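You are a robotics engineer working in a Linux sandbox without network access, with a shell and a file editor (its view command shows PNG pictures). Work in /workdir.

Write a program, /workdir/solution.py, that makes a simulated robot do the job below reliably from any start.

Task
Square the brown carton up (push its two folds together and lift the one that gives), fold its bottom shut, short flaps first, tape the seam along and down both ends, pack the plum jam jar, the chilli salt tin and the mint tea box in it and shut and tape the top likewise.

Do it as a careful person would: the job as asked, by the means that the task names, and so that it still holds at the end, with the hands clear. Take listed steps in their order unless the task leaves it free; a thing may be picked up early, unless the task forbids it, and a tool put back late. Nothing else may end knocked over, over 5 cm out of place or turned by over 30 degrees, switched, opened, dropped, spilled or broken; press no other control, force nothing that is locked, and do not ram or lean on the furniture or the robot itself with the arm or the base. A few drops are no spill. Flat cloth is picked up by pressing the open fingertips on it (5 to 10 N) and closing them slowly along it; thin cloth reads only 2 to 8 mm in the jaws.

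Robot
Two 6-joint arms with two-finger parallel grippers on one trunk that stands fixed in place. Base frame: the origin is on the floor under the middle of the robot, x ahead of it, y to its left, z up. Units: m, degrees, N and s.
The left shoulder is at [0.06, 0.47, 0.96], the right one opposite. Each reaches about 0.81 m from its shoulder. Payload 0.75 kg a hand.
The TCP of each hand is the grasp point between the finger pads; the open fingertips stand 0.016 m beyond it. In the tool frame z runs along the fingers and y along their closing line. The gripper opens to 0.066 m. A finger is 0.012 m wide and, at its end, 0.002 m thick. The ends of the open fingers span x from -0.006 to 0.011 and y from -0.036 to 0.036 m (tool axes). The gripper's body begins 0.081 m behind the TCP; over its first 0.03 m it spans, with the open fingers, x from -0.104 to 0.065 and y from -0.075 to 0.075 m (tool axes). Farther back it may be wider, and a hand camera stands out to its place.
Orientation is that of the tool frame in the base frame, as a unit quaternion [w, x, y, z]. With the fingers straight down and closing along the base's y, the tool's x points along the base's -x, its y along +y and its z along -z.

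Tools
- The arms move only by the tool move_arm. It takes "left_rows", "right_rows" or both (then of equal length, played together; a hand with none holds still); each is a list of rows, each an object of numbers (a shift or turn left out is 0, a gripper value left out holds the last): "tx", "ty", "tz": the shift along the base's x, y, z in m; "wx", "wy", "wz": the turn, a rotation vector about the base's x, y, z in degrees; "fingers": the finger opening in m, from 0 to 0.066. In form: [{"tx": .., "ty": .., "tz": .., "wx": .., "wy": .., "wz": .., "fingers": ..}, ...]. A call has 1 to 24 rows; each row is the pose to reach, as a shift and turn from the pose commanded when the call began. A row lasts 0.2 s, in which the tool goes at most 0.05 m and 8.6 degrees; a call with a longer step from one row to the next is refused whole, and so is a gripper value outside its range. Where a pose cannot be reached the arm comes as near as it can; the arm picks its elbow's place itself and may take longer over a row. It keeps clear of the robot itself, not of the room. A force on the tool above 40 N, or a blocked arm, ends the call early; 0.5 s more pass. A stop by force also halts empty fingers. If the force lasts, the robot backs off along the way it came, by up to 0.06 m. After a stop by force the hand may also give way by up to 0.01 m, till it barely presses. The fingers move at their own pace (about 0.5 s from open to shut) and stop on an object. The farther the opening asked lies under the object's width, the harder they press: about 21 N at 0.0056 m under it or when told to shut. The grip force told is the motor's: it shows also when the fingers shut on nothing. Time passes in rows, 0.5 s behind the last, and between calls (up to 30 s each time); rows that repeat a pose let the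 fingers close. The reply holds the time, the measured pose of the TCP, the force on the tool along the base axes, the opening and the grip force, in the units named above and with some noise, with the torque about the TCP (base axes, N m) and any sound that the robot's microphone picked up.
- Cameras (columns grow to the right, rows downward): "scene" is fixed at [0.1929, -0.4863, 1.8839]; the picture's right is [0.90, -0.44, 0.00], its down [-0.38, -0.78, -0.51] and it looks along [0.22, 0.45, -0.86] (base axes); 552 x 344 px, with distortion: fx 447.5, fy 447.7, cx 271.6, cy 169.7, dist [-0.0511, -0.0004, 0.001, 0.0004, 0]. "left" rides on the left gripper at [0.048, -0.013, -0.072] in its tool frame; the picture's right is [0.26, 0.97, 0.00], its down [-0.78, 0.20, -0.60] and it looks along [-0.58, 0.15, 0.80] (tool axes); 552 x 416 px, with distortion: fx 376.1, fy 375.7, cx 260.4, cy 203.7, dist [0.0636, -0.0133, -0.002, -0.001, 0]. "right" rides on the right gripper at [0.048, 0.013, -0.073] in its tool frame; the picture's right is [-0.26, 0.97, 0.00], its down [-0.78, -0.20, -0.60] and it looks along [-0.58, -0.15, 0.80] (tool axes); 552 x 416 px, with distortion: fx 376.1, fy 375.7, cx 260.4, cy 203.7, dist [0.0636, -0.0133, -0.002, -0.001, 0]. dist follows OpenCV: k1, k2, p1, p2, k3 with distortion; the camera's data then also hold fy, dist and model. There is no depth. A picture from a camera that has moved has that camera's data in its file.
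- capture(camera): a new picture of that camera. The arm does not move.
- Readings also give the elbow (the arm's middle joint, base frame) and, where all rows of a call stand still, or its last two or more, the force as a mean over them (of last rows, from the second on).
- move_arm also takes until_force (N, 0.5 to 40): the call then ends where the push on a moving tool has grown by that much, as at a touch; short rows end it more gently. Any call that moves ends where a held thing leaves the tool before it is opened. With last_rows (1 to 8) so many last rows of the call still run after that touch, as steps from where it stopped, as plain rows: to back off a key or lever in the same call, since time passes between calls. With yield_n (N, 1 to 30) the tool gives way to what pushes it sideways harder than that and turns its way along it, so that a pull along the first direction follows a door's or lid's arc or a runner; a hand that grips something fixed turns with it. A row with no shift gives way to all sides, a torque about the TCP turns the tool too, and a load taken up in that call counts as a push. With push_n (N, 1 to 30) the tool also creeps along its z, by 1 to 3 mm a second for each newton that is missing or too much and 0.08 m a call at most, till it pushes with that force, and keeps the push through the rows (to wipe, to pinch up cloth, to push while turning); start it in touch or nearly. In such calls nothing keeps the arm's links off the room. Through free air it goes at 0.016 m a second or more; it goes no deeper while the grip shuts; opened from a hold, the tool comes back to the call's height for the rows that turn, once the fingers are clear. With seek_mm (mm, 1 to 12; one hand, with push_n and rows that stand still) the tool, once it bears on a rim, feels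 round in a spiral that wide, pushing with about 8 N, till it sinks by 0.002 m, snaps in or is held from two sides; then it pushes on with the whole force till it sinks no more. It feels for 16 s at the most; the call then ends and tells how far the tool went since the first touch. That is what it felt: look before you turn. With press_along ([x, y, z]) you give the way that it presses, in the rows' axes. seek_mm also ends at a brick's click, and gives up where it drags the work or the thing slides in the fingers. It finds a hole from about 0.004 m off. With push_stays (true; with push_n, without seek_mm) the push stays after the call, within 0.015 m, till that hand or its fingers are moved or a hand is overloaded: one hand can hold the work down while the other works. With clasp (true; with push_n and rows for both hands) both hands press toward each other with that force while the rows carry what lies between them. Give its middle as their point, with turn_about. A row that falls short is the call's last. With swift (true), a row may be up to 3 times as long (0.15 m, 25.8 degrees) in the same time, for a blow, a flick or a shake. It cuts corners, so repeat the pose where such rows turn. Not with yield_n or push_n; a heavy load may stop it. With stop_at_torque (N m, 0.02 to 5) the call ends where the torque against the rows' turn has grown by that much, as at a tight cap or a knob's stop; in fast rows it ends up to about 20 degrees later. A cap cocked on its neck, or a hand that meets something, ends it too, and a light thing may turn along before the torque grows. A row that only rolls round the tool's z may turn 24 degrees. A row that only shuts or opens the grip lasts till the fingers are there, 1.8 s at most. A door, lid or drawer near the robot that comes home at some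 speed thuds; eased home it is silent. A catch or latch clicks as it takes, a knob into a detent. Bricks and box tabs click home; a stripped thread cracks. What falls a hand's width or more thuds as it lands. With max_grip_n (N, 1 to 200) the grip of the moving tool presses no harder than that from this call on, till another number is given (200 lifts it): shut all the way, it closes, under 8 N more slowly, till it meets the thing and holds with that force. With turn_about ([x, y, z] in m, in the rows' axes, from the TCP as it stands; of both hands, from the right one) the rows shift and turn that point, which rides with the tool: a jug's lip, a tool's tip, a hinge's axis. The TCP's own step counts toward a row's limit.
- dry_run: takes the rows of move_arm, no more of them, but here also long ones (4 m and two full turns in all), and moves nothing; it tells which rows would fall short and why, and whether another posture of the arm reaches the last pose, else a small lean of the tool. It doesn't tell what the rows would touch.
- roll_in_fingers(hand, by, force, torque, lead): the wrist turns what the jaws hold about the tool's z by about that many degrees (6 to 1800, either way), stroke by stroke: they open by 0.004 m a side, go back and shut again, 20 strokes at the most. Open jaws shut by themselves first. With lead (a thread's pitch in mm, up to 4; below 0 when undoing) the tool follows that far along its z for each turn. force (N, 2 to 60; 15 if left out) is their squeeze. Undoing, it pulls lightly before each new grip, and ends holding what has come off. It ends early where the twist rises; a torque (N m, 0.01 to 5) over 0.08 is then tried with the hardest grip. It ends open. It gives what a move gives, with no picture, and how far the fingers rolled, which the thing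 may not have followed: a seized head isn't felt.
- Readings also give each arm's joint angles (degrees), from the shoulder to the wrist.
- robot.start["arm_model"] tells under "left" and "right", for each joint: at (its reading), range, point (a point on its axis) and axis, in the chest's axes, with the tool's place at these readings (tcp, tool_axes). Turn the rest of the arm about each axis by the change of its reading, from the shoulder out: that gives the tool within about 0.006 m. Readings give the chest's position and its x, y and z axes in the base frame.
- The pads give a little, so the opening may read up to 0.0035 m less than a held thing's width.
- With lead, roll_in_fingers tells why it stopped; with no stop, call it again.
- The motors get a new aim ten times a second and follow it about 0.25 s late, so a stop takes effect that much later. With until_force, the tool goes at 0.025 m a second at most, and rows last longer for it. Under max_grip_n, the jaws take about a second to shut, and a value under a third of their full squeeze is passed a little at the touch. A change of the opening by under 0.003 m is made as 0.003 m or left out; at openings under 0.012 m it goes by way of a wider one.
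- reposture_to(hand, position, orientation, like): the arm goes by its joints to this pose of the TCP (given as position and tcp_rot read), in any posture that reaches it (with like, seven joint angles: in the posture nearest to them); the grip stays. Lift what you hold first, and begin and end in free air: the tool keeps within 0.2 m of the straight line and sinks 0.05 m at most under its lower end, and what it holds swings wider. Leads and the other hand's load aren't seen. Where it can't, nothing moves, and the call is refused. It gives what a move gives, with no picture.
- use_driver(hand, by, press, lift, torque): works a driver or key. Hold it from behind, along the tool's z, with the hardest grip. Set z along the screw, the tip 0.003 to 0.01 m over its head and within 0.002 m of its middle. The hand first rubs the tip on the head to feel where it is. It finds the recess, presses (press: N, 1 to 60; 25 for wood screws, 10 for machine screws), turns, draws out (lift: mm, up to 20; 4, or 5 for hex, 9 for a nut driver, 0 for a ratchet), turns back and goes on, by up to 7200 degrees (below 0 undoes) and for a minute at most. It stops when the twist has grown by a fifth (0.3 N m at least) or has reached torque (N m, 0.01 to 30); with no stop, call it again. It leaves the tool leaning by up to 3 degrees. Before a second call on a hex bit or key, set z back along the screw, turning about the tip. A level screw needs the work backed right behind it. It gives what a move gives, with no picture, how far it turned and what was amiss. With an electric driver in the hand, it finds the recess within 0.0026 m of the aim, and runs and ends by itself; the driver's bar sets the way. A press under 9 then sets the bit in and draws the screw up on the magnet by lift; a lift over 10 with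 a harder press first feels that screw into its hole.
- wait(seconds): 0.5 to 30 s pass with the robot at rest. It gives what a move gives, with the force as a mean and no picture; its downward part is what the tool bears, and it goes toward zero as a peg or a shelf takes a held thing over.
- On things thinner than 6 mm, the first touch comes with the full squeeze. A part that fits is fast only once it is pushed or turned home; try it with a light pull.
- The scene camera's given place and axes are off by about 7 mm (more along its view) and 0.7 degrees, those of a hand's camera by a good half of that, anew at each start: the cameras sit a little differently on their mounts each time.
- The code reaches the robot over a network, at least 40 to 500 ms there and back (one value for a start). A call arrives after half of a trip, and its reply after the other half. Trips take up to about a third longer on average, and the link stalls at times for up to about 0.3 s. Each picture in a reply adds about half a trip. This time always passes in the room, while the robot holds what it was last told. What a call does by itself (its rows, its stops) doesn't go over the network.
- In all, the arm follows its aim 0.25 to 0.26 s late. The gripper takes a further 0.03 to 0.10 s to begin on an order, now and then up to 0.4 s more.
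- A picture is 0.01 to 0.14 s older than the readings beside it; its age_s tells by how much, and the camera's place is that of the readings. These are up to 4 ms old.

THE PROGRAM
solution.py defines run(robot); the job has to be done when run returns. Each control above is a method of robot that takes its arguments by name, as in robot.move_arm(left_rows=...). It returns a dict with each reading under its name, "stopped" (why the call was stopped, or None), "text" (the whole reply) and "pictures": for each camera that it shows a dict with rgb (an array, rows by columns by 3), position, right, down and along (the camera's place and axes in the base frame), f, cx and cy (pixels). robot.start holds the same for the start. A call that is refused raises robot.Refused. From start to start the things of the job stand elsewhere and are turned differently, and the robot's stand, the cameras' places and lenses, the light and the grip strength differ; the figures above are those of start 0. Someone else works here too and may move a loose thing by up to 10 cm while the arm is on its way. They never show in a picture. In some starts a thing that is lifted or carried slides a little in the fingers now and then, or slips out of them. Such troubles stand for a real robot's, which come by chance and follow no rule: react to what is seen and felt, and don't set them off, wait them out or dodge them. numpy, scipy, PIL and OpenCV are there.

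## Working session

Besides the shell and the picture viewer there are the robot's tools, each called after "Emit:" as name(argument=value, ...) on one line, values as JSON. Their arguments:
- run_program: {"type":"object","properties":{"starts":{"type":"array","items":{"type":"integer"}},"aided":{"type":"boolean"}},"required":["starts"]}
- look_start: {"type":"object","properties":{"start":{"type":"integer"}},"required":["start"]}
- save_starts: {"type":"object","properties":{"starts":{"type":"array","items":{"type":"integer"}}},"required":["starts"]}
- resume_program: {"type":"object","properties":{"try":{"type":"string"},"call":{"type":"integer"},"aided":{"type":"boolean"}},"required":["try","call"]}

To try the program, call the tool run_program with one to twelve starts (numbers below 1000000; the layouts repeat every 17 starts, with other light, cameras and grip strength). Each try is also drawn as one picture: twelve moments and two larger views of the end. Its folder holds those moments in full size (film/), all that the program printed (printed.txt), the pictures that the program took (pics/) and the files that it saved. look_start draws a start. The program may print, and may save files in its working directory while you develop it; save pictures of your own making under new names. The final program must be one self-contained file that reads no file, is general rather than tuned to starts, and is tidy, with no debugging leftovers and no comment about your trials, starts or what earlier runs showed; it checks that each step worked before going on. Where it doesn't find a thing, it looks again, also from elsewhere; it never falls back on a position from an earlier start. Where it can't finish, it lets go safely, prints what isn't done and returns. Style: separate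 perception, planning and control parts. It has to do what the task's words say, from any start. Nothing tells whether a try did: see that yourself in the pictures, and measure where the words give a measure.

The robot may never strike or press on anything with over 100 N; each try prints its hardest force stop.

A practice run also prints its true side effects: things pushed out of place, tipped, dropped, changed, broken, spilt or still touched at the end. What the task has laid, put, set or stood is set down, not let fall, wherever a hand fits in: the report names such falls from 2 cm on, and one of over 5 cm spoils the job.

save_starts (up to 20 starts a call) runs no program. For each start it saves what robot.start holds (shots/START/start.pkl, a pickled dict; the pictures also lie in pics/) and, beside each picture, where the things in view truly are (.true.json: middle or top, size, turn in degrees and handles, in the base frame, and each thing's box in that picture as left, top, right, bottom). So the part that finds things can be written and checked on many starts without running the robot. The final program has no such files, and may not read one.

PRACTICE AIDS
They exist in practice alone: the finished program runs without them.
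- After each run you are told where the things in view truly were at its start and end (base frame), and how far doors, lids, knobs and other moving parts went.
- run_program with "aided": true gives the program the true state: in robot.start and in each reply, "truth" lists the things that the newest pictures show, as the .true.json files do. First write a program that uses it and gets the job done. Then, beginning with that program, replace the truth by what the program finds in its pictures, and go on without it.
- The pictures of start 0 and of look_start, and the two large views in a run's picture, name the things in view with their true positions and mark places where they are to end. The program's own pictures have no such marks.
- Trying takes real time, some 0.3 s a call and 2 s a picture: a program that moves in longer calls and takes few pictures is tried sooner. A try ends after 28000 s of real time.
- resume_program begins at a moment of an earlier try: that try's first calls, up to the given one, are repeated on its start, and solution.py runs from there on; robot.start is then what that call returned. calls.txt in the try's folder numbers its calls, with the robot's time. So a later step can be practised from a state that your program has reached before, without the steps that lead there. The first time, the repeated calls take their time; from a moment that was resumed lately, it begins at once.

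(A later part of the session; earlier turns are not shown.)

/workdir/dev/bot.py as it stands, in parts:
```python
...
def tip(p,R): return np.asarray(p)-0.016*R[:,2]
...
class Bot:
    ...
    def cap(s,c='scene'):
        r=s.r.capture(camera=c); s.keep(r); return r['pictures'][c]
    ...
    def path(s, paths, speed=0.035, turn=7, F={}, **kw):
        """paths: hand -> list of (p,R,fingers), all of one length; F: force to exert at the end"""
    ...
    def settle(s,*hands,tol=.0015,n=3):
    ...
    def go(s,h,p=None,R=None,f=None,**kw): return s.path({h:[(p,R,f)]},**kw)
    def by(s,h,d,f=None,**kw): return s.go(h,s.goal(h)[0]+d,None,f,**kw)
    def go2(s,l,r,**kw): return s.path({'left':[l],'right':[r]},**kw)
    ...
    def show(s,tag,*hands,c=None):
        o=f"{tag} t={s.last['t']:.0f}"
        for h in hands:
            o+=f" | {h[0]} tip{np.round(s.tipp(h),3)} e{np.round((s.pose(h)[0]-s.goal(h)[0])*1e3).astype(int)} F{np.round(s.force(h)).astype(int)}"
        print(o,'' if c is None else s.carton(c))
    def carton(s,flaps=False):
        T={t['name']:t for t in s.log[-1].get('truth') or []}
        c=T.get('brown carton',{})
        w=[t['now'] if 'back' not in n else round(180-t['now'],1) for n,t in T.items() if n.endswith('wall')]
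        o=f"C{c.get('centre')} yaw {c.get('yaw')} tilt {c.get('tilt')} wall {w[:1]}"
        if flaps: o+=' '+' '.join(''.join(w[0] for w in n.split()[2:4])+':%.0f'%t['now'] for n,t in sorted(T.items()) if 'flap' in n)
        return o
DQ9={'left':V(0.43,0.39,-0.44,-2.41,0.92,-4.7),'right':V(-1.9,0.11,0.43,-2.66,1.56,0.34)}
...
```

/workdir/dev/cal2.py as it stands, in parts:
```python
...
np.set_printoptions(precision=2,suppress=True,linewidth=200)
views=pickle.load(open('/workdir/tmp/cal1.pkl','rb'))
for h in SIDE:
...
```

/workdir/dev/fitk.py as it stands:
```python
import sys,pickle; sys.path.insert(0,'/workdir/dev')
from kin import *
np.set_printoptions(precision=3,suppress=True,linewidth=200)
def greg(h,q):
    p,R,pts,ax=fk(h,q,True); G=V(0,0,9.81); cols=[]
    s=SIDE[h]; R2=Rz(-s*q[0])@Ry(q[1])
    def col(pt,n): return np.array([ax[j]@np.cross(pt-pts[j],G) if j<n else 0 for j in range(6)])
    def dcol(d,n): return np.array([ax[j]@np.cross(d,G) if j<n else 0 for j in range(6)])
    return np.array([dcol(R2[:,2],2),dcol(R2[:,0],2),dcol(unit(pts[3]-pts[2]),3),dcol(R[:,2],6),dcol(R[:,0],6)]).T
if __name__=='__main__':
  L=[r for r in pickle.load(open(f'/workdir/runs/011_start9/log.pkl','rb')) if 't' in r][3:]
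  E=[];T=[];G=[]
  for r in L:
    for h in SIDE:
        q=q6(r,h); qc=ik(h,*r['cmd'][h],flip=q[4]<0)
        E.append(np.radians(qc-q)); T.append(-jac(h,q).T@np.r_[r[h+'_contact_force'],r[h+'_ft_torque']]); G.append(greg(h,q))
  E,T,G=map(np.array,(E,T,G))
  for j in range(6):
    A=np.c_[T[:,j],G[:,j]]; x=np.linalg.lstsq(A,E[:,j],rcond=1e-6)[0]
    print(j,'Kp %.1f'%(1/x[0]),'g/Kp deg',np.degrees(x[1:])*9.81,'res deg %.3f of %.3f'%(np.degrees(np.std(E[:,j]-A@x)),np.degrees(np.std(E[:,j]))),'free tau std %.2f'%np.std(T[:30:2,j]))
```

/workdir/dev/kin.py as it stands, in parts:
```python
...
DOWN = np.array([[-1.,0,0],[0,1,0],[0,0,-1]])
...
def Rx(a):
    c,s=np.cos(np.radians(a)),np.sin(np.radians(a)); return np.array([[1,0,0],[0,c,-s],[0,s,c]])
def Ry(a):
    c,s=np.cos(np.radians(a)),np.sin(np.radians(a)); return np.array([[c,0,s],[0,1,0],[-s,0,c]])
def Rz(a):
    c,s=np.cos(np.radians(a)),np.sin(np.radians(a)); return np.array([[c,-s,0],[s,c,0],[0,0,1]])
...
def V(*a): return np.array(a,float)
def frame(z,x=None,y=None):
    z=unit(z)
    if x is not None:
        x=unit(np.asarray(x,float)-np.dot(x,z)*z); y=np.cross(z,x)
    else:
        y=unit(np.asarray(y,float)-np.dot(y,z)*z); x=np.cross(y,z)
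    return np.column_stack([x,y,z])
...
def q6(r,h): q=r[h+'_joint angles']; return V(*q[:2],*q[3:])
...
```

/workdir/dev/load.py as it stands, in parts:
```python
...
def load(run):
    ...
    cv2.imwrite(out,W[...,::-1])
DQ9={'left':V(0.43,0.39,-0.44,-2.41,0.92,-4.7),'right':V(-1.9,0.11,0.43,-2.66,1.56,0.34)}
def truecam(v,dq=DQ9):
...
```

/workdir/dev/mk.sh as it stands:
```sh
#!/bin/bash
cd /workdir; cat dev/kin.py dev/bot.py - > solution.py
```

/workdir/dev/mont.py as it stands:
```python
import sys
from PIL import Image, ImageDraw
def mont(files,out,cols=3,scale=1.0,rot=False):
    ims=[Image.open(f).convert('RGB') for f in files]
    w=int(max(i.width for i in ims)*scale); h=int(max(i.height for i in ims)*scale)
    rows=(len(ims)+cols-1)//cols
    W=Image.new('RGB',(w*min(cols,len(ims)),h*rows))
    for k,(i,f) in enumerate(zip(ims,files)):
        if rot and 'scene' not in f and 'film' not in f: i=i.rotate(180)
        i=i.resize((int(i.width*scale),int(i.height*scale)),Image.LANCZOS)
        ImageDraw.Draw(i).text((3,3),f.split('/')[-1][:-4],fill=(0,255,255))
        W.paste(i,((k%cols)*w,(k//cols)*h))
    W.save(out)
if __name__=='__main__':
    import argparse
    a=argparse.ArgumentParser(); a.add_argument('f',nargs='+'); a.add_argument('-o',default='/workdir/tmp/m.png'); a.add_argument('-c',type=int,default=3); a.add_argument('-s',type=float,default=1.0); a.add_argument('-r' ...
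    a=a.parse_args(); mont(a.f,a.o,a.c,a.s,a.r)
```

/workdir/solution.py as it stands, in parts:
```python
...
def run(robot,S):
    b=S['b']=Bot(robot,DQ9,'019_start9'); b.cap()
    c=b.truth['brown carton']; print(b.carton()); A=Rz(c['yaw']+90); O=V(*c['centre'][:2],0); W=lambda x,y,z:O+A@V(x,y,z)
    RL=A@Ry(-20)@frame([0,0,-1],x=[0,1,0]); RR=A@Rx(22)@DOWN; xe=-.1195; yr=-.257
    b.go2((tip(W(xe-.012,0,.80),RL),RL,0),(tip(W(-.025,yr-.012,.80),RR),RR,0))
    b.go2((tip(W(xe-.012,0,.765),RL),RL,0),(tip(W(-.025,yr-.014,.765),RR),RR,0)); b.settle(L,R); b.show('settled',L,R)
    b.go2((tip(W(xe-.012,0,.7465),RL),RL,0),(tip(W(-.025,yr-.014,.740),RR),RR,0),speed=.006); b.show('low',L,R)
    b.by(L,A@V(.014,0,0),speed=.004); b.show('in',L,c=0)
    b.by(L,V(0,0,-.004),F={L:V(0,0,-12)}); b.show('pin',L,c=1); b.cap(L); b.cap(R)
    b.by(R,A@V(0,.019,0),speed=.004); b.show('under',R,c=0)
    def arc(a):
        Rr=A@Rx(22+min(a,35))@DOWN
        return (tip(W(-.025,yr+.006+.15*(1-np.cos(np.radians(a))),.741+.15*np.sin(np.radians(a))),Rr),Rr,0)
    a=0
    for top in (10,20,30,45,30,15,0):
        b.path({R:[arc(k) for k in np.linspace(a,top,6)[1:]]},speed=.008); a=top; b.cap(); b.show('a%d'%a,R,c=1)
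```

View /workdir/tmp/m.png

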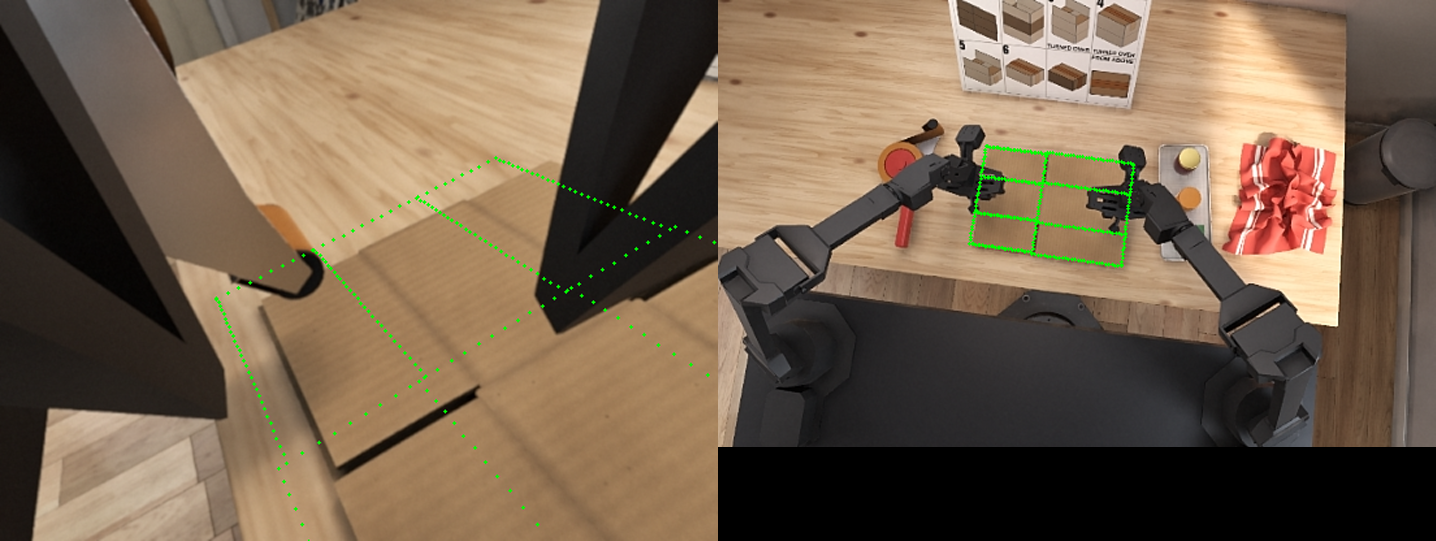

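```bash
cd /workdir; python3 - <<'E'
exec(open('/workdir/dev/load.py').read())
for c in ('right','left','scene'):
    a=[cv2.GaussianBlur(cv2.imread(f'runs/{r}_start9/pics/000_{c}.png').astype('f4'),(0,0),2) for r in ('011','012','014','016','019')]
    print(c,[float(np.abs(x-a[0]).mean().round(2)) for x in a])
L,vs=load('016')
for v in vs:
    if v['cam']=='right': print(q6(v['r'],'right'),v['r']['right_position'],v['position'],v['age_s'] if 'age_s' in v else None)
L,vs=load('011'); 
for r in L:
    if r.get('stopped'): print(r['t'],r['stopped'])
print([ (round(r['t']),np.round(r['right_contact_force']).tolist()) for r in L if 't' in r and np.linalg.norm(r['right_contact_force'])>8])
E
python3 dev/cal2.py 2>&1 | cut -c1-260
```

```text
right [0.0, 0.0, 0.0, 0.0, 0.0]
left [0.0, 0.0, 0.0, 0.0, 0.0]
scene [0.0, 0.0, 0.0, 0.0, 0.0]
[ 52.6  26.1  88.6  20.9  53.4 -33.4] [0.3205, -0.0347, 0.8927] [ 0.302 -0.102  0.946] 0.045
[ 52.6  26.2  88.3  20.9  53.4 -33.4] [0.3212, -0.0335, 0.8927] [ 0.303 -0.101  0.947] 0.042
[ 52.7  26.2  88.2  21.   53.4 -33.5] [0.3213, -0.0332, 0.8927] [ 0.303 -0.101  0.947] 0.053
[ 52.7  26.3  88.2  21.   53.4 -33.5] [0.3213, -0.0329, 0.893] [ 0.303 -0.1    0.947] 0.028
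[ 52.7  26.3  88.1  21.   53.3 -33.5] [0.3213, -0.0327, 0.893] [ 0.303 -0.1    0.946] 0.029
[(148, [-3.0, -5.0, 8.0]), (149, [-4.0, -5.0, 10.0]), (151, [-3.0, -7.0, 12.0]), (152, [-5.0, -7.0, 16.0]), (153, [-6.0, -8.0, 15.0]), (154, [1.0, -1.0, 13.0]), (155, [-5.0, -8.0, 15.0]), (156, [2.0, 3.0, 12.0]), (164, [-2.0, -4.0, 11.0]), (165, [-4.0, -5.0, 15.0]), (166, [-5.0, -6.0, 16.0]), (168, [0.0, -2.0, 12.0]), (169, [-4.0, -8.0, 14.0]), (170, [1.0, 3.0, 10.0])]
left offs med 1.79 p90 5.62 
left offs+mount med 0.60 p90 1.74 [ 0.43  0.39 -0.44 -2.41  0.92 -4.7  -0.52  4.49 -4.64 -0.31  0.9   0.37]
left +grav med 0.44 p90 1.39 [ 0.41 -0.31  0.26 -2.42  1.19 -5.06  0.51  4.31 -4.43 -0.24  0.61  0.1   0.21 -0.32  0.03  0.26  0.29 -1.24  1.17]
left +grav+scale med 0.42 p90 1.34 
left +grav+backlash med 0.42 p90 1.37 
left +grav+base med 0.37 p90 1.24 
left all med 0.35 p90 1.21 [ 0.57 -0.4   0.69 -2.43  1.24 -4.95  2.02  4.53 -6.13 -0.12  0.41  0.05  0.03 -0.01 -0.    0.    0.13 -0.65  0.8   0.07  0.1  -0.24 -0.06  0.12  0.02 -0.01 -0.    0.    0.01  0.01 -0.    3.42 -2.91
 -3.12  0.07 -0.19 -0.02]
right offs med 1.22 p90 2.82 
right offs+mount med 0.72 p90 1.93 [-1.9   0.11  0.43 -2.66  1.56  0.34  1.47  1.93 -0.47 -0.25 -0.23  0.03]
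right +grav med 0.48 p90 1.39 [-1.82  0.49 -0.59 -2.63  1.1   0.39  0.3   0.52  0.37 -0.39  0.07  0.03  0.14 -0.08 -0.39 -0.15 -0.38  1.3  -1.88]
right +grav+scale med 0.39 p90 1.27 
right +grav+backlash med 0.45 p90 1.33 
right +grav+base med 0.36 p90 1.20 
right all med 0.35 p90 1.17 [-1.72  0.05  0.63 -2.7   1.45  0.52 -1.57  1.23 -0.08 -0.31  0.14 -0.   -0.05  0.3   0.26 -0.32  0.23  0.23  0.39  0.1   0.35 -0.12 -0.32 -0.03  0.11 -0.02 -0.01 -0.03  0.03 -0.01  0.01 -2.35 -4.96
 -2.93  0.01  0.05 -0.02]
```

```bash
cd /workdir; python3 - <<'E'
exec(open('/workdir/dev/load.py').read())
L,vs=load('011')
for v in vs[::4]:
    print(v['cam'],v['r']['t'],[(t['centre'],t['axis']) for t in v['truth'] or [] if t['name']=='brown carton back wall'])
E
tail -3 runs/011_start9/printed.txt | cut -c1-300
```

```text
scene 3.2 [([0.414, -0.08, 0.751], [-1.0, 0.0, 0.0])]
left 17.5 [([0.414, -0.08, 0.751], [-1.0, 0.0, 0.0])]
left 28.8 [([0.414, -0.08, 0.751], [-1.0, 0.0, 0.0])]
left 42.8 [([0.414, -0.08, 0.751], [-1.0, 0.0, 0.0])]
left 55.2 [([0.414, -0.08, 0.751], [-1.0, 0.0, 0.0])]
right 102.2 [([0.403, -0.057, 0.751], [-1.0, -0.05, 0.0])]
right 113.9 [([0.403, -0.057, 0.751], [-1.0, -0.05, 0.0])]
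right 127.7 [([0.403, -0.057, 0.751], [-1.0, -0.05, 0.0])]
right 139.0 [([0.403, -0.057, 0.751], [-1.0, -0.05, 0.0])]
right_elbow: [0.0758, -0.4609, 1.2649]
chest position: [-0.0001, 0.0001, 0.9599]
chest axes: [[1.0, 0.0, 0.0], [0.0, 1.0, 0.0], [0.0, 0.0, 1.0]]
```

```bash
cd /workdir; python3 - <<'E'
import pickle,numpy as np
exec(open('/workdir/dev/kin.py').read())
vs=pickle.load(open('tmp/cal1.pkl','rb'))
for v in vs:
    if v['cam']=='right':
        P=(v['obs'][0]-V(.4145,.07,0))@Rz(2.9).T+V(.3957,.0928,0); v['obs']=(P,*v['obs'][1:])
pickle.dump(vs,open('tmp/cal1b.pkl','wb'))
E
sed -i 's/cal1.pkl/cal1b.pkl/' dev/cal2.py; python3 dev/cal2.py 2>&1 | grep right | cut -c1-200
```

```text
right offs med 1.05 p90 2.64 
right offs+mount med 0.66 p90 1.82 [ 0.69 -0.02 -0.01 -2.63  1.1   0.12 -3.74 -0.05  1.47 -0.25  0.49  0.02]
right +grav med 0.45 p90 1.36 [ 0.65  1.04 -0.08 -2.69  1.41  0.06 -2.85  0.65  0.52 -0.21  0.25  0.02  0.15  0.07  0.45 -0.36  0.26  0.44  0.5 ]
right +grav+scale med 0.42 p90 1.32 
right +grav+backlash med 0.43 p90 1.31 
right +grav+base med 0.36 p90 1.19 
right all med 0.35 p90 1.17 [ 1.13  0.18  0.38 -2.7   1.46  0.52 -1.72  1.18 -0.11 -0.32  0.14 -0.   -0.07  0.32  0.29 -0.31  0.23  0.19  0.33  0.04  0.31 -0.02 -0.3  -0.06  0.09 -0.02 -0.01 -0.03  0.
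```

```bash
cd /workdir; sed -i "s/V(-1.9,0.11,0.43,-2.66,1.56,0.34)/V(0.69,-0.02,-0.01,-2.63,1.1,0.12)/" dev/bot.py dev/load.py solution.py; sed -i "s/b=S\['b'\]=Bot(robot,DQ9,'019_start9'); b.cap()/b=S['b']=Bot(robot,DQ9,'019_start9'); b.q[R]=b.q[R]-b.dq[R]+DQ9[R]; b.dq=DQ9; b.cap()/" solution.py; grep -c "0.69,-0.02" solution.py
```

```text
1
```

Emit:
resume_program(try="019_start9", call=7, aided=true)

```text
start 9: the program ran to its end; ended at 45 s after 25 calls; force stops 0; side effects: carton back is still touched; carton front bottom is still touched; picture: runs/021_start9/film.png
truly, at the start (base frame, m): brown carton middle [0.415, 0.07, 0.742], turned -90.0 degrees; plum jam jar middle [0.583, -0.303, 0.775], turned 97.0 degrees; brown carton inside top [0.372, 0.07, 0.818], turned -90.0 degrees; chilli salt tin middle [0.494, -0.313, 0.77], turned 97.0 degrees; mint tea box middle [0.404, -0.324, 0.777], turned 97.0 degrees; brown carton left bottom flap middle [0.332, 0.1, 0.748], turned to 0.0 degrees (shut 90.0, open 0.0); brown carton front bottom flap middle [0.328, 0.07, 0.742], turned to 0.0 degrees (shut 90.0, open 0.0); brown carton left wall middle [0.415, 0.1, 0.748], turned to 2.0 degrees (shut 90.0, open 0.0); pantry tray middle [0.494, -0.313, 0.746], turned 97.0 degrees; brown carton right wall middle [0.414, -0.11, 0.744], turned to 2.0 degrees (shut 90.0, open 0.0); brown carton left top flap middle [0.497, 0.1, 0.748], turned to 0.0 degrees (shut 90.0, open 0.0); brown carton front top flap middle [0.501, 0.07, 0.742], turned to 0.0 degrees (shut 90.0, open 0.0); brown carton back wall middle [0.414, -0.08, 0.751], turned to 178.0 degrees (shut 90.0, open 0.0); brown carton back bottom flap middle [0.328,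 -0.08, 0.751], turned to 0.0 degrees (shut 90.0, open 0.0); brown carton back top flap middle [0.501, -0.08, 0.751], turned to 0.0 degrees (shut 90.0, open 0.0); red tape gun middle [0.456, 0.35, 0.769], turned 0.0 degrees
truly, at the end (base frame, m): plum jam jar middle [0.584, -0.303, 0.775], turned 97.0 degrees; brown carton inside top [0.408, 0.071, 0.82], turned -90.0 degrees; chilli salt tin middle [0.495, -0.313, 0.77], turned 97.0 degrees; brown carton front bottom flap middle [0.364, 0.073, 0.743], turned to -0.1 degrees (shut 90.0, open 0.0); brown carton left bottom flap middle [0.368, 0.103, 0.75], turned to 0.0 degrees (shut 90.0, open 0.0); brown carton right wall middle [0.449, -0.108, 0.743], turned to 2.0 degrees (shut 90.0, open 0.0); brown carton right bottom flap middle [0.367, -0.107, 0.743], turned to 0.0 degrees (shut 90.0, open 0.0); brown carton back wall middle [0.449, -0.078, 0.75], turned to 178.0 degrees (shut 90.0, open 0.0); brown carton back bottom flap middle [0.363, -0.077, 0.75], turned to 0.0 degrees (shut 90.0, open 0.0); brown carton left wall middle [0.45, 0.102, 0.75], turned to 2.0 degrees (shut 90.0, open 0.0); pantry tray middle [0.495, -0.313, 0.746], turned 97.0 degrees; brown carton back top flap middle [0.536, -0.078, 0.75], turned to 0.0 degrees (shut 90.0, open 0.0); brown carton left top flap middle [0.533, 0.102, 0.75], turned to 0.0 degrees (shut 90.0, open 0.0); brown carton front top flap middle [0.537, 0.072, 0.743], turned to 0.0 degrees (shut 90.0, open 0.0); red tape gun middle [0.456, 0.35, 0.769], turned 0.0 degrees; tea towel middle [0.534, -0.551, 0.752], its own corners [[0.391, -0.412, 0.741], [0.41, -0.655, 0.741], [0.662, -0.678, 0.741], [0.659, -0.445, 0.741]], 48% lying open
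truly, parts that move: brown carton left bottom flap turns from 90 (shut) to 0 (open) degrees: 0 at the start, 0 to 0 on the way, 0 at the end; brown carton front bottom flap turns from 90 (shut) to 0 (open) degrees: 0 at the start, -0.1 to 0 on the way, -0.1 at the end; brown carton left wall turns from 90 (shut) to 0 (open) degrees: 2 at the start, 2 to 2 on the way, 2 at the end; brown carton right wall turns from 90 (shut) to 0 (open) degrees: 2 at the start, 2 to 2 on the way, 2 at the end; brown carton left top flap turns from 90 (shut) to 0 (open) degrees: 0 at the start, 0 to 0 on the way, 0 at the end; brown carton front top flap turns from 90 (shut) to 0 (open) degrees: 0 at the start, 0 to 0 on the way, 0 at the end; brown carton back wall turns from 90 (shut) to 0 (open) degrees: 178 at the start, 178 to 178 on the way, 178 at the end; brown carton back bottom flap turns from 90 (shut) to 0 (open) degrees: 0 at the start, 0 to 0 on the way, 0 at the end
C[0.447, 0.071, 0.742] yaw -91.0 tilt 0 wall [2.0]
settled t=19 | l tip[0.315 0.074 0.765] e[-1  0  0] F[ 2 -4 -3] | r tip[ 0.416 -0.2    0.764] e[-1  0 -1] F[-2 -1  1] 
low t=21 | l tip[0.316 0.075 0.747] e[0 2 1] F[-1  0  2] | r tip[ 0.422 -0.193  0.754] e[ 4  6 14] F[-8 -1 24] 
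in t=22 | l tip[0.329 0.073 0.747] e[-1  0  1] F[-2  3  0] C[0.451, 0.07, 0.742] yaw -92.0 tilt 0 wall [2.0]
pin t=24 | l tip[0.328 0.074 0.744] e[-1  1  1] F[-6  8 20] C[0.451, 0.07, 0.742] yaw -92.0 tilt 0 wall [2.0] bb:0 bt:0 fb:-0 ft:0 lb:0 lt:0
under t=27 | r tip[ 0.425 -0.182  0.753] e[ 7 -2 13] F[-9 -8 23] CNone yaw None tilt None wall [2.0]
a10 t=29 | r tip[ 0.419 -0.175  0.771] e[2 2 4] F[4 2 0] CNone yaw None tilt None wall [2.0] bb:0 bt:0 fb:-0 ft:0 lb:0 lt:0 rb:-0
a20 t=31 | r tip[ 0.417 -0.17   0.793] e[0 1 1] F[ 3  2 -3] CNone yaw None tilt None wall [2.0] bb:0 bt:0 fb:-0 ft:0 lb:0 lt:0 rb:-0
a30 t=34 | r tip[ 0.417 -0.159  0.816] e[-1  1  0] F[ 2  1 -1] CNone yaw None tilt None wall [2.0] bb:0 bt:0 fb:-0 ft:0 lb:0 lt:0 rb:-0
a45 t=37 | r tip[ 0.419 -0.136  0.847] e[ 0 -1  0] F[ 0  0 -2] CNone yaw None tilt None wall [2.0] bb:0 bt:0 fb:-0 ft:0 lb:0 lt:0 rb:-0
a30 t=39 | r tip[ 0.419 -0.161  0.815] e[ 1 -1 -1] F[ 0  0 -2] CNone yaw None tilt None wall [2.0] bb:0 bt:0 fb:-0 ft:0 lb:0 lt:0 rb:-0
a15 t=42 | r tip[ 0.418 -0.175  0.78 ] e[ 0 -1  0] F[-2 -3  1] CNone yaw None tilt None wall [2.0] bb:0 bt:0 fb:-0 ft:0 lb:0 lt:0 rb:-0
a0 t=45 | r tip[ 0.423 -0.179  0.751] e[ 5  1 10] F[-8 -7 18] CNone yaw None tilt None wall [2.0] bb:0 bt:0 fb:-0 ft:0 lb:0 lt:0 rb:0
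```

```bash
cd /workdir; python3 - <<'E'
exec(open('/workdir/dev/load.py').read()); import json
for n in range(17):
    T={}
    for f in glob.glob(f'shots/{n}/pics/*.true.json'):
        t=json.load(open(f)); T.update({a['name']:a for a in (t if isinstance(t,list) else t['things'])})
    c=T['brown carton']; A=Rz(c['yaw']+90); O=V(*c['centre'])
    rel=lambda k:(np.round((A.T@(V(*T[k]['centre'])-O))[:2],2).tolist(),round(T[k].get('yaw',0)-c['yaw']-90)) if k in T else None
    ab=lambda k:(np.round(T[k]['centre'][:2],2).tolist(),round(T[k].get('yaw',0))) if k in T else None
    print(n,ab('brown carton'),'gun',ab('red tape gun'),rel('red tape gun'),'tray',ab('pantry tray'),rel('pantry tray'),'leaf',ab('leaflet'))
E
```

```text
0 ([0.46, 0.12], -90) gun ([0.51, 0.4], 0) ([0.04, 0.28], 0) tray None None leaf NoneTraceback (most recent call last):
  File "<stdin>", line 6, in <module>
KeyError: 'brown carton'
```

```bash
cd /workdir; cat >> dev/load.py <<'E'
import json
def truths(n):
    T={}
    for f in glob.glob(f'/workdir/shots/{n}/pics/*.true.json'):
        t=json.load(open(f)); T.update({a['name']:a for a in (t if isinstance(t,list) else t['things'])})
    return T
def flatpose(T):
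    for k,d in (('back wall',-.15),('left wall',.03),('right wall',-.18)):
        w=T.get('brown carton '+k)
        if w:
            yaw=np.degrees(np.arctan2(-w['axis'][1],-w['axis'][0])); return V(*w['centre'][:2],0)-Rz(yaw)@V(0,d,0),yaw
E
python3 - <<'E'
exec(open('/workdir/dev/load.py').read())
for n in range(17):
    T=truths(n); O,yaw=flatpose(T); A=Rz(yaw)
    rel=lambda k:(np.round((A.T@(V(*T[k]['centre'])-O))[:2],2).tolist(),round(T[k].get('yaw',0)-yaw)) if k in T else None
    ab=lambda k:(np.round(T[k]['centre'][:2],2).tolist(),round(T[k].get('yaw',0))) if k in T else None
    print(n,O[:2].round(2),round(yaw),'gun',ab('red tape gun'),rel('red tape gun'),'tin',ab('chilli salt tin'),rel('chilli salt tin'),'leaf',ab('leaflet'))
E
```

```text
0 [0.46 0.12] 0 gun ([0.51, 0.4], 0) ([0.04, 0.28], 0) tin ([0.57, -0.25], -94) ([0.11, -0.37], -94) leaf None
1 [0.42 0.12] -7 gun ([0.5, 0.36], 12) ([0.05, 0.25], 19) tin ([0.47, -0.24], 91) ([0.1, -0.35], 98) leaf None
2 [0.4  0.14] 1 gun ([0.48, 0.41], 19) ([0.08, 0.27], 18) tin ([0.37, -0.23], -92) ([-0.03, -0.36], -93) leaf None
3 [0.31 0.12] 0 gun None None tin ([0.34, -0.26], -90) ([0.03, -0.38], -90) leaf None
4 [0.39 0.05] 3 gun None None tin ([0.46, -0.28], 103) ([0.05, -0.34], 100) leaf None
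5 [0.38 0.17] -9 gun ([0.43, 0.43], -8) ([0.01, 0.26], 1) tin ([0.46, -0.23], -87) ([0.14, -0.39], -78) leaf None
6 [0.36 0.12] 0 gun None None tin ([0.39, -0.23], 81) ([0.03, -0.35], 81) leaf None
7 [0.35 0.09] 81 gun ([0.33, 0.38], 23) ([0.28, 0.07], -58) tin ([0.34, -0.29], -114) ([-0.37, -0.04], -195) leaf None
8 [0.36 0.13] -19 gun ([0.45, 0.44], -22) ([-0.02, 0.33], -3) tin ([0.46, -0.25], -102) ([0.21, -0.32], -83) leaf None
9 [0.41 0.07] 0 gun ([0.46, 0.35], 0) ([0.04, 0.28], 0) tin ([0.49, -0.31], 97) ([0.08, -0.38], 97) leaf None
10 [0.4  0.05] -11 gun ([0.46, 0.33], -3) ([0.01, 0.28], 8) tin ([0.36, -0.29], -83) ([0.03, -0.34], -72) leaf None
11 [0.47 0.2 ] -2 gun None None tin ([0.56, -0.28], 81) ([0.1, -0.48], 83) leaf None
12 [0.46 0.08] 0 gun None None tin ([0.53, -0.25], 102) ([0.07, -0.33], 102) leaf None
13 [0.42 0.06] -23 gun None None tin ([0.5, -0.31], 86) ([0.22, -0.31], 109) leaf None
14 [0.44 0.1 ] 7 gun ([0.51, 0.38], 12) ([0.11, 0.27], 5) tin ([0.48, -0.25], -90) ([-0.01, -0.35], -97) leaf None
15 [0.34 0.12] 80 gun ([0.37, 0.29], -2) ([0.18, 0.0], -82) tin ([0.52, -0.29], 90) ([-0.37, -0.26], 10) leaf ([0.72, 0.01], -96)
16 [0.41 0.09] 0 gun None None tin ([0.46, -0.26], -91) ([0.05, -0.34], -91) leaf None
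```

```bash
cd /workdir; python3 - <<'E'
exec(open('/workdir/dev/load.py').read())
for n in (7,15):
    T=truths(n)
    for k in T:
        if 'wall' in k or k=='brown carton': print(n,T[k])
E
python3 dev/mont.py shots/{7,15,13,11,4,3}/pics/000_scene.png -c 3
```

```text
7 {'name': 'brown carton left wall', 'centre': [0.325, 0.092, 0.748], 'moves': 'turns', 'axis': [-0.15, -0.99, 0.0], 'pivot': [0.399, 0.08, 0.749], 'now': 2.0, 'shut_open': [90.0, 0.0], 'box': [165, -17, 321, 109]}
7 {'name': 'brown carton back wall', 'centre': [0.503, 0.064, 0.751], 'moves': 'turns', 'axis': [-0.15, -0.99, 0.0], 'pivot': [0.607, 0.048, 0.749], 'now': 178.0, 'shut_open': [90.0, 0.0], 'box': [101, 60, 266, 267]}
15 {'name': 'brown carton left wall', 'centre': [0.308, 0.121, 0.748], 'moves': 'turns', 'axis': [-0.18, -0.98, 0.0], 'pivot': [0.381, 0.108, 0.749], 'now': 2.0, 'shut_open': [90.0, 0.0], 'box': [194, -17, 360, 94]}
15 {'name': 'brown carton back wall', 'centre': [0.485, 0.088, 0.751], 'moves': 'turns', 'axis': [-0.18, -0.98, 0.0], 'pivot': [0.588, 0.069, 0.749], 'now': 178.0, 'shut_open': [90.0, 0.0], 'box': [115, 37, 304, 265]}
```

View /workdir/tmp/m.png

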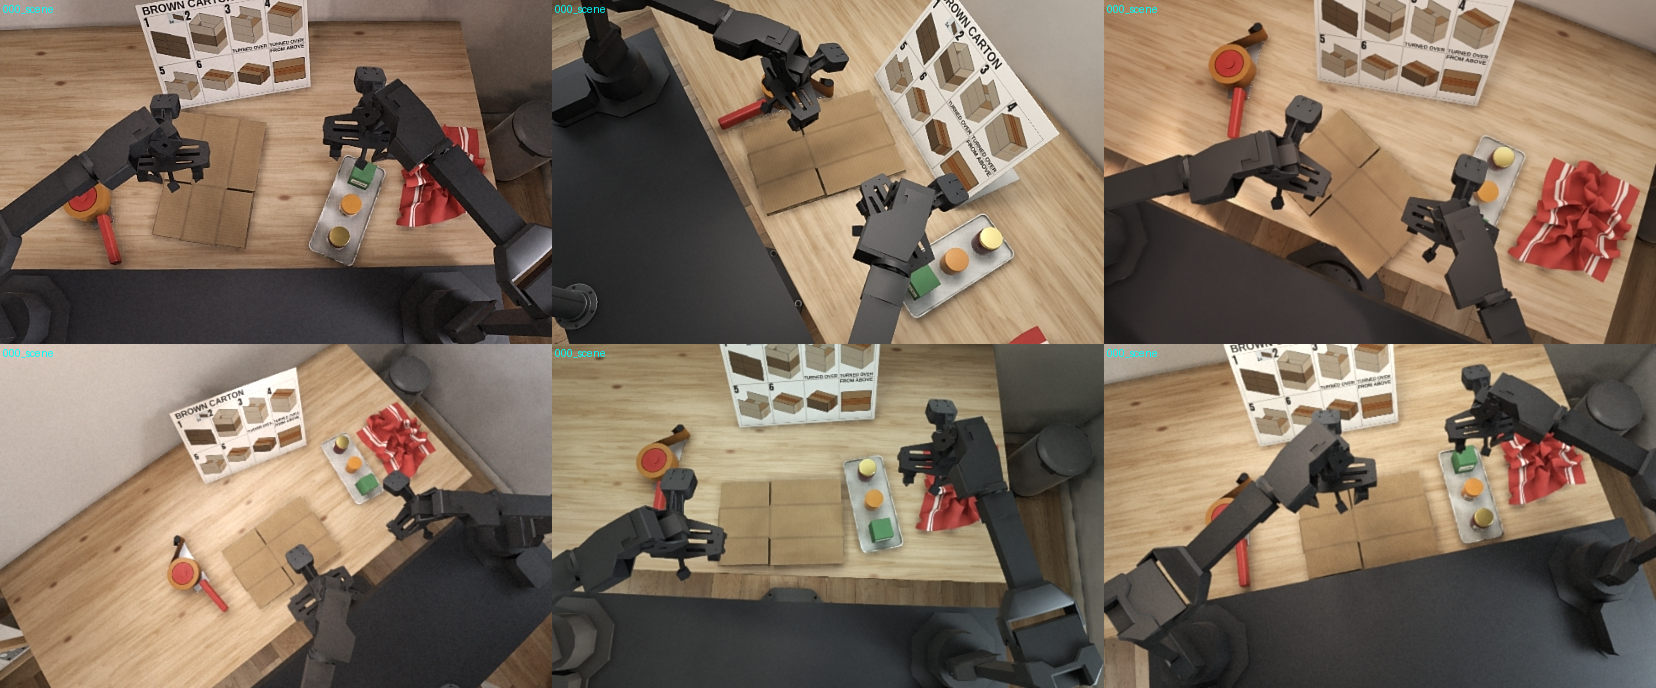

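```bash
cd /workdir; dev/mk.sh <<'EOF'
@guarded
def run(robot,S):
    b=S['b']=Bot(robot,DQ9,'019_start9'); b.q[R]=b.q[R]-b.dq[R]+DQ9[R]; b.dq=DQ9; b.cap()
    c=b.truth['brown carton']; print(b.carton()); A=Rz(c['yaw']+90); O=V(*c['centre'][:2],0); W=lambda x,y,z:O+A@V(x,y,z)
    RL=A@Ry(-20)@frame([0,0,-1],x=[0,1,0]); RR=A@Rx(22)@DOWN; xe=-.1195; yr=-.257
    hook=lambda p,Rr:(p-Rr@V(0,-.033,.016),Rr,.066)
    b.go2((tip(W(xe-.012,0,.80),RL),RL,0),hook(W(-.025,yr-.01,.80),RR))
    b.go2((tip(W(xe-.012,0,.765),RL),RL,0),hook(W(-.025,yr-.01,.765),RR)); b.settle(L,R); b.show('settled',L,R)
    b.go2((tip(W(xe-.012,0,.7465),RL),RL,0),hook(W(-.025,yr-.01,.7415),RR),speed=.006); b.show('low',L,R)
    b.by(L,A@V(.014,0,0),speed=.004); b.show('in',L,c=0)
    b.by(L,V(0,0,-.003),F={L:V(0,0,-10)}); b.show('pin',L,c=1); b.cap(L); b.cap(R)
    b.by(R,A@V(0,.017,0),speed=.004); b.show('under',R,c=0); b.cap(R)
    def arc(a):
        Rr=A@Rx(22+min(a,20))@DOWN
        return hook(W(-.025,yr+.008+.15*(1-np.cos(np.radians(a))),.741+.15*np.sin(np.radians(a))),Rr)
    a=0
    for top in (10,20,30,45,30,15,0):
        b.path({R:[arc(k) for k in np.linspace(a,top,6)[1:]]},speed=.008); a=top; b.cap(R); b.show('a%d'%a,R,c=1)
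EOF
python3 dev/mock.py 9 019 10.6
```

```text
mock done, t=34
```

Emit:
resume_program(try="019_start9", call=7, aided=true)

```text
start 9: the program ran to its end; ended at 45 s after 24 calls; force stops 0; side effects: none; picture: runs/022_start9/film.png
truly, at the start (base frame, m): brown carton middle [0.415, 0.07, 0.742], turned -90.0 degrees; plum jam jar middle [0.583, -0.303, 0.775], turned 97.0 degrees; brown carton inside top [0.372, 0.07, 0.818], turned -90.0 degrees; chilli salt tin middle [0.494, -0.313, 0.77], turned 97.0 degrees; mint tea box middle [0.404, -0.324, 0.777], turned 97.0 degrees; brown carton left bottom flap middle [0.332, 0.1, 0.748], turned to 0.0 degrees (shut 90.0, open 0.0); brown carton front bottom flap middle [0.328, 0.07, 0.742], turned to 0.0 degrees (shut 90.0, open 0.0); brown carton left wall middle [0.415, 0.1, 0.748], turned to 2.0 degrees (shut 90.0, open 0.0); pantry tray middle [0.494, -0.313, 0.746], turned 97.0 degrees; brown carton right wall middle [0.414, -0.11, 0.744], turned to 2.0 degrees (shut 90.0, open 0.0); brown carton left top flap middle [0.497, 0.1, 0.748], turned to 0.0 degrees (shut 90.0, open 0.0); brown carton front top flap middle [0.501, 0.07, 0.742], turned to 0.0 degrees (shut 90.0, open 0.0); brown carton back wall middle [0.414, -0.08, 0.751], turned to 178.0 degrees (shut 90.0, open 0.0); brown carton back bottom flap middle [0.328, -0.08, 0.751], turned to 0.0 degrees (shut 90.0, open 0.0); brown carton back top flap middle [0.501, -0.08, 0.751], turned to 0.0 degrees (shut 90.0, open 0.0); red tape gun middle [0.456, 0.35, 0.769], turned 0.0 degrees
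truly, at the end (base frame, m): plum jam jar middle [0.583, -0.303, 0.775], turned 97.0 degrees; brown carton inside top [0.409, 0.096, 0.818], turned -91.0 degrees; chilli salt tin middle [0.494, -0.313, 0.77], turned 97.0 degrees; mint tea box middle [0.404, -0.324, 0.777], turned 97.0 degrees; brown carton front bottom flap middle [0.365, 0.096, 0.742], turned to 0.9 degrees (shut 90.0, open 0.0); brown carton left bottom flap middle [0.369, 0.126, 0.749], turned to -0.9 degrees (shut 90.0, open 0.0); brown carton right wall middle [0.449, -0.085, 0.744], turned to 2.0 degrees (shut 90.0, open 0.0); brown carton right bottom flap middle [0.366, -0.084, 0.745], turned to 0.7 degrees (shut 90.0, open 0.0); brown carton back wall middle [0.449, -0.055, 0.751], turned to 178.0 degrees (shut 90.0, open 0.0); brown carton back bottom flap middle [0.363, -0.054, 0.752], turned to -1.1 degrees (shut 90.0, open 0.0); brown carton right top flap middle [0.531, -0.086, 0.745], turned to 0.2 degrees (shut 90.0, open 0.0); brown carton left wall middle [0.452, 0.125, 0.748], turned to 2.0 degrees (shut 90.0, open 0.0); brown carton back top flap middle [0.536, -0.056, 0.751], turned to -0.3 degrees (shut 90.0, open 0.0); pantry tray middle [0.494, -0.313, 0.746], turned 97.0 degrees; brown carton front top flap middle [0.537, 0.094, 0.742], turned to 0.5 degrees (shut 90.0, open 0.0); brown carton left top flap middle [0.534, 0.124, 0.749], turned to -0.7 degrees (shut 90.0, open 0.0)
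truly, parts that move: brown carton left bottom flap turns from 90 (shut) to 0 (open) degrees: 0 at the start, -1.2 to 1.2 on the way, -0.9 at the end; brown carton front bottom flap turns from 90 (shut) to 0 (open) degrees: 0 at the start, -0.7 to 1.6 on the way, 0.9 at the end; brown carton left wall turns from 90 (shut) to 0 (open) degrees: 2 at the start, 2 to 9.9 on the way, 2 at the end; brown carton right wall turns from 90 (shut) to 0 (open) degrees: 2 at the start, 2 to 9.9 on the way, 2 at the end; brown carton left top flap turns from 90 (shut) to 0 (open) degrees: 0 at the start, -0.7 to 0.1 on the way, -0.7 at the end; brown carton front top flap turns from 90 (shut) to 0 (open) degrees: 0 at the start, 0 to 0.5 on the way, 0.5 at the end; brown carton back wall turns from 90 (shut) to 0 (open) degrees: 178 at the start, 170.1 to 178 on the way, 178 at the end; brown carton back bottom flap turns from 90 (shut) to 0 (open) degrees: 0 at the start, -1.1 to 2.5 on the way, -1.1 at the end
C[0.447, 0.071, 0.742] yaw -91.0 tilt 0 wall [2.0]
settled t=16 | l tip[0.315 0.073 0.766] e[-1 -1  1] F[2 0 1] | r tip[ 0.417 -0.165  0.778] e[-1  0  0] F[0 0 1] 
low t=18 | l tip[0.315 0.073 0.748] e[-1  0  1] F[1 2 2] | r tip[ 0.417 -0.165  0.754] e[-1  0  0] F[-1 -1  4] 
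in t=20 | l tip[0.326 0.071 0.747] e[-4 -2  0] F[-2  3  0] C[0.448, 0.07, 0.742] yaw -91.0 tilt 0 wall [2.0]
pin t=21 | l tip[0.325 0.072 0.744] e[-4 -1  1] F[-3  4 14] C[0.448, 0.07, 0.742] yaw -91.0 tilt 0 wall [2.0] bb:0 bt:0 fb:-0 ft:0 lb:0 lt:0
under t=24 | r tip[ 0.421 -0.155  0.754] e[ 3 -7  0] F[-4 -6  6] CNone yaw None tilt None wall [2.0]
a10 t=27 | r tip[ 0.42  -0.154  0.78 ] e[ 2 -6 -4] F[ 4  1 -4] CNone yaw None tilt None wall [9.9] bb:0 bt:0 fb:-0 ft:0 lb:1 lt:0 rb:-0 rt:-0
a20 t=30 | r tip[ 0.42  -0.148  0.813] e[ 2 -4 -1] F[ 3  2 -2] CNone yaw None tilt None wall [4.5] bb:0 bt:0 fb:-1 ft:-0 lb:1 lt:0 rb:-0 rt:-0
a30 t=32 | r tip[ 0.419 -0.135  0.836] e[ 0 -2 -2] F[ 0 -1 -3] CNone yaw None tilt None wall [4.8] bb:0 bt:0 fb:-1 ft:-0 lb:1 lt:0 rb:-0 rt:-0
a45 t=35 | r tip[ 0.426 -0.119  0.865] e[  6 -10  -4] F[ 1 -3 -1] CNone yaw None tilt None wall [2.0] bb:2 bt:0 fb:2 ft:-0 lb:-1 lt:0 rb:-2 rt:-0
a30 t=37 | r tip[ 0.417 -0.133  0.838] e[-1  0  0] F[0 0 2] CNone yaw None tilt None wall [2.0] bb:-1 bt:-0 fb:1 ft:0 lb:-1 lt:-1 rb:1 rt:0
a15 t=40 | r tip[ 0.419 -0.148  0.799] e[ 0 -2  0] F[-2 -1  2] CNone yaw None tilt None wall [2.0] bb:-1 bt:-0 fb:1 ft:0 lb:-1 lt:-1 rb:1 rt:0
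a0 t=44 | r tip[ 0.419 -0.148  0.754] e[ 1 -1  1] F[-4 -2  3] CNone yaw None tilt None wall [2.0] bb:-1 bt:-0 fb:1 ft:0 lb:-1 lt:-1 rb:1 rt:0
```

```bash
cd /workdir; python3 dev/mont.py -r $(ls runs/022_start9/pics/*left.png | tail -n 1) $(ls runs/022_start9/pics/*right.png | tail -n 9 | head -5)  -c 3 -s 1; ls runs/022_start9/film
```

```text
00_9s.png
01_11s.png
02_11s.png
03_16s.png
04_21s.png
05_27s.png
06_27s.png
07_32s.png
08_37s.png
09_44s.png
10_44s.png
11_45s.png
```

View /workdir/tmp/m.png

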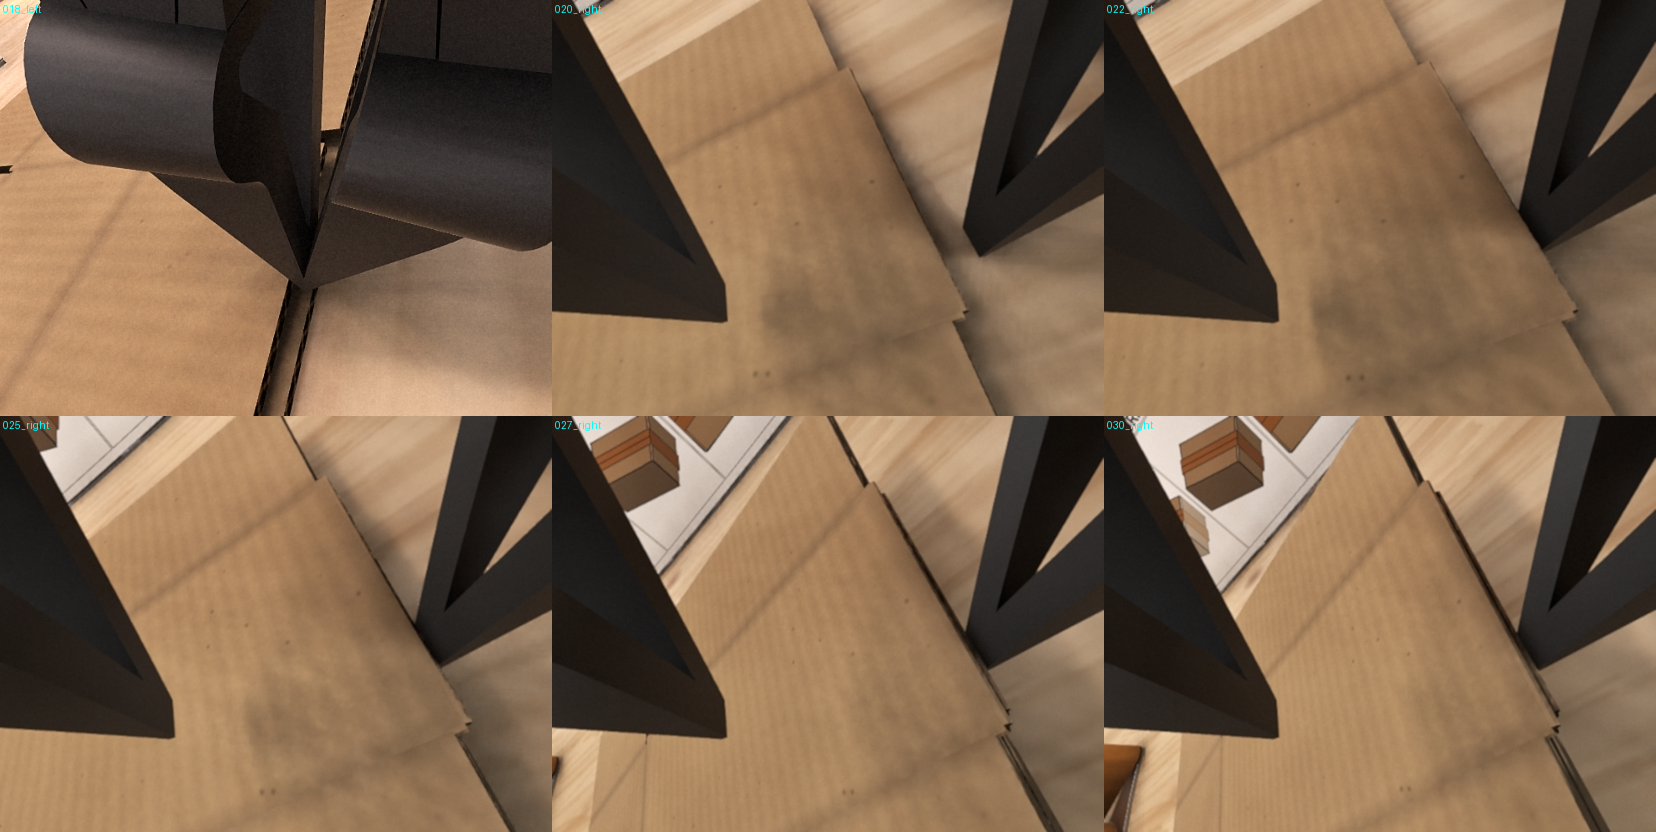

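View /workdir/runs/022_start9/film.png

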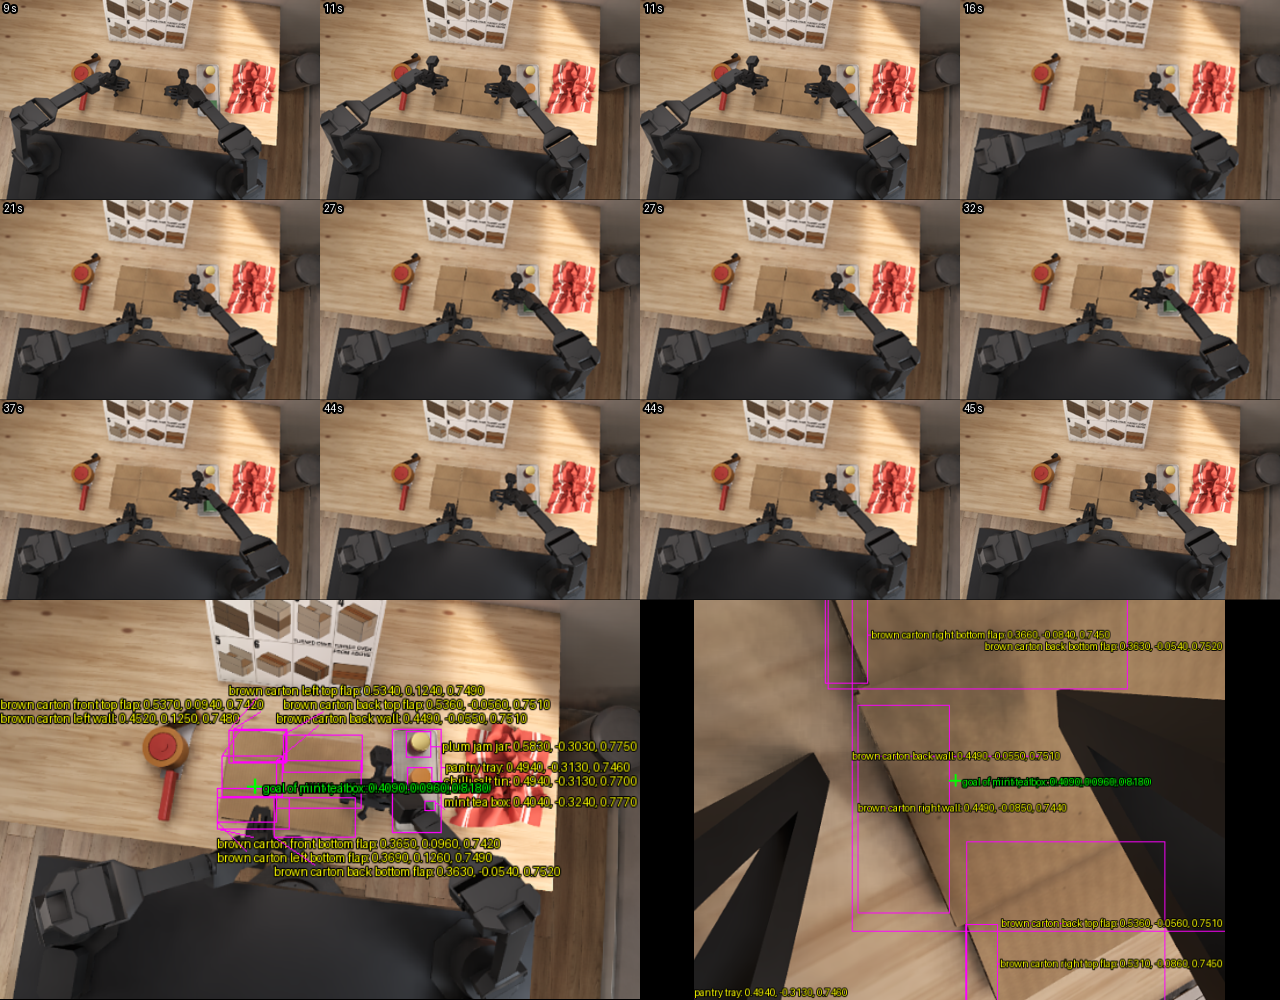

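```bash
cd /workdir; dev/mk.sh <<'EOF'
@guarded
def run(robot,S):
    b=S['b']=Bot(robot,DQ9,'019_start9'); b.q[R]=b.q[R]-b.dq[R]+DQ9[R]; b.dq=DQ9; b.cap()
    c=b.truth['brown carton']; print(b.carton()); A=Rz(c['yaw']+90); O=V(*c['centre'][:2],0); W=lambda x,y,z:O+A@V(x,y,z)
    RL=A@Ry(-20)@frame([0,0,-1],x=[0,1,0]); RR=A@Rx(22)@DOWN; xe=-.1195; yr=-.257
    hook=lambda p,Rr:(p-Rr@V(0,-.033,.016),Rr,.066)
    b.go2((tip(W(xe-.012,.05,.80),RL),RL,0),hook(W(-.035,yr-.01,.80),RR))
    b.go2((tip(W(xe-.012,.05,.765),RL),RL,0),hook(W(-.035,yr-.01,.765),RR)); b.settle(L,R)
    b.go2((tip(W(xe-.012,.05,.7465),RL),RL,0),hook(W(-.035,yr-.01,.7415),RR),speed=.006)
    b.by(L,A@V(.014,0,0),speed=.004)
    b.by(L,V(0,0,-.003),F={L:V(0,0,-20)}); b.show('pin',L,c=1)
    def arc(a):
        Rr=A@Rx(22+min(a,20))@DOWN
        return hook(W(-.035,yr+.004+.15*(1-np.cos(np.radians(a))),.742+.15*np.sin(np.radians(a))),Rr)
    F={R:A@V(-3,13,0)}
    b.go(R,*arc(0),speed=.004,F=F); b.show('under',L,R,c=0)
    a=0
    for top in (4,8,14,20,30,45):
        b.path({R:[arc(k) for k in np.linspace(a,top,3)[1:]]},speed=.004,F=F); a=top; b.cap(); b.show('a%d'%a,R,c=1)
    for top in (30,15,0):
        b.path({R:[arc(k) for k in np.linspace(a,top,4)[1:]]},speed=.008); a=top; b.cap(); b.show('a%d'%a,R,c=1)
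EOF
python3 dev/mock.py 9 019 10.6
```

```text
mock done, t=37
```

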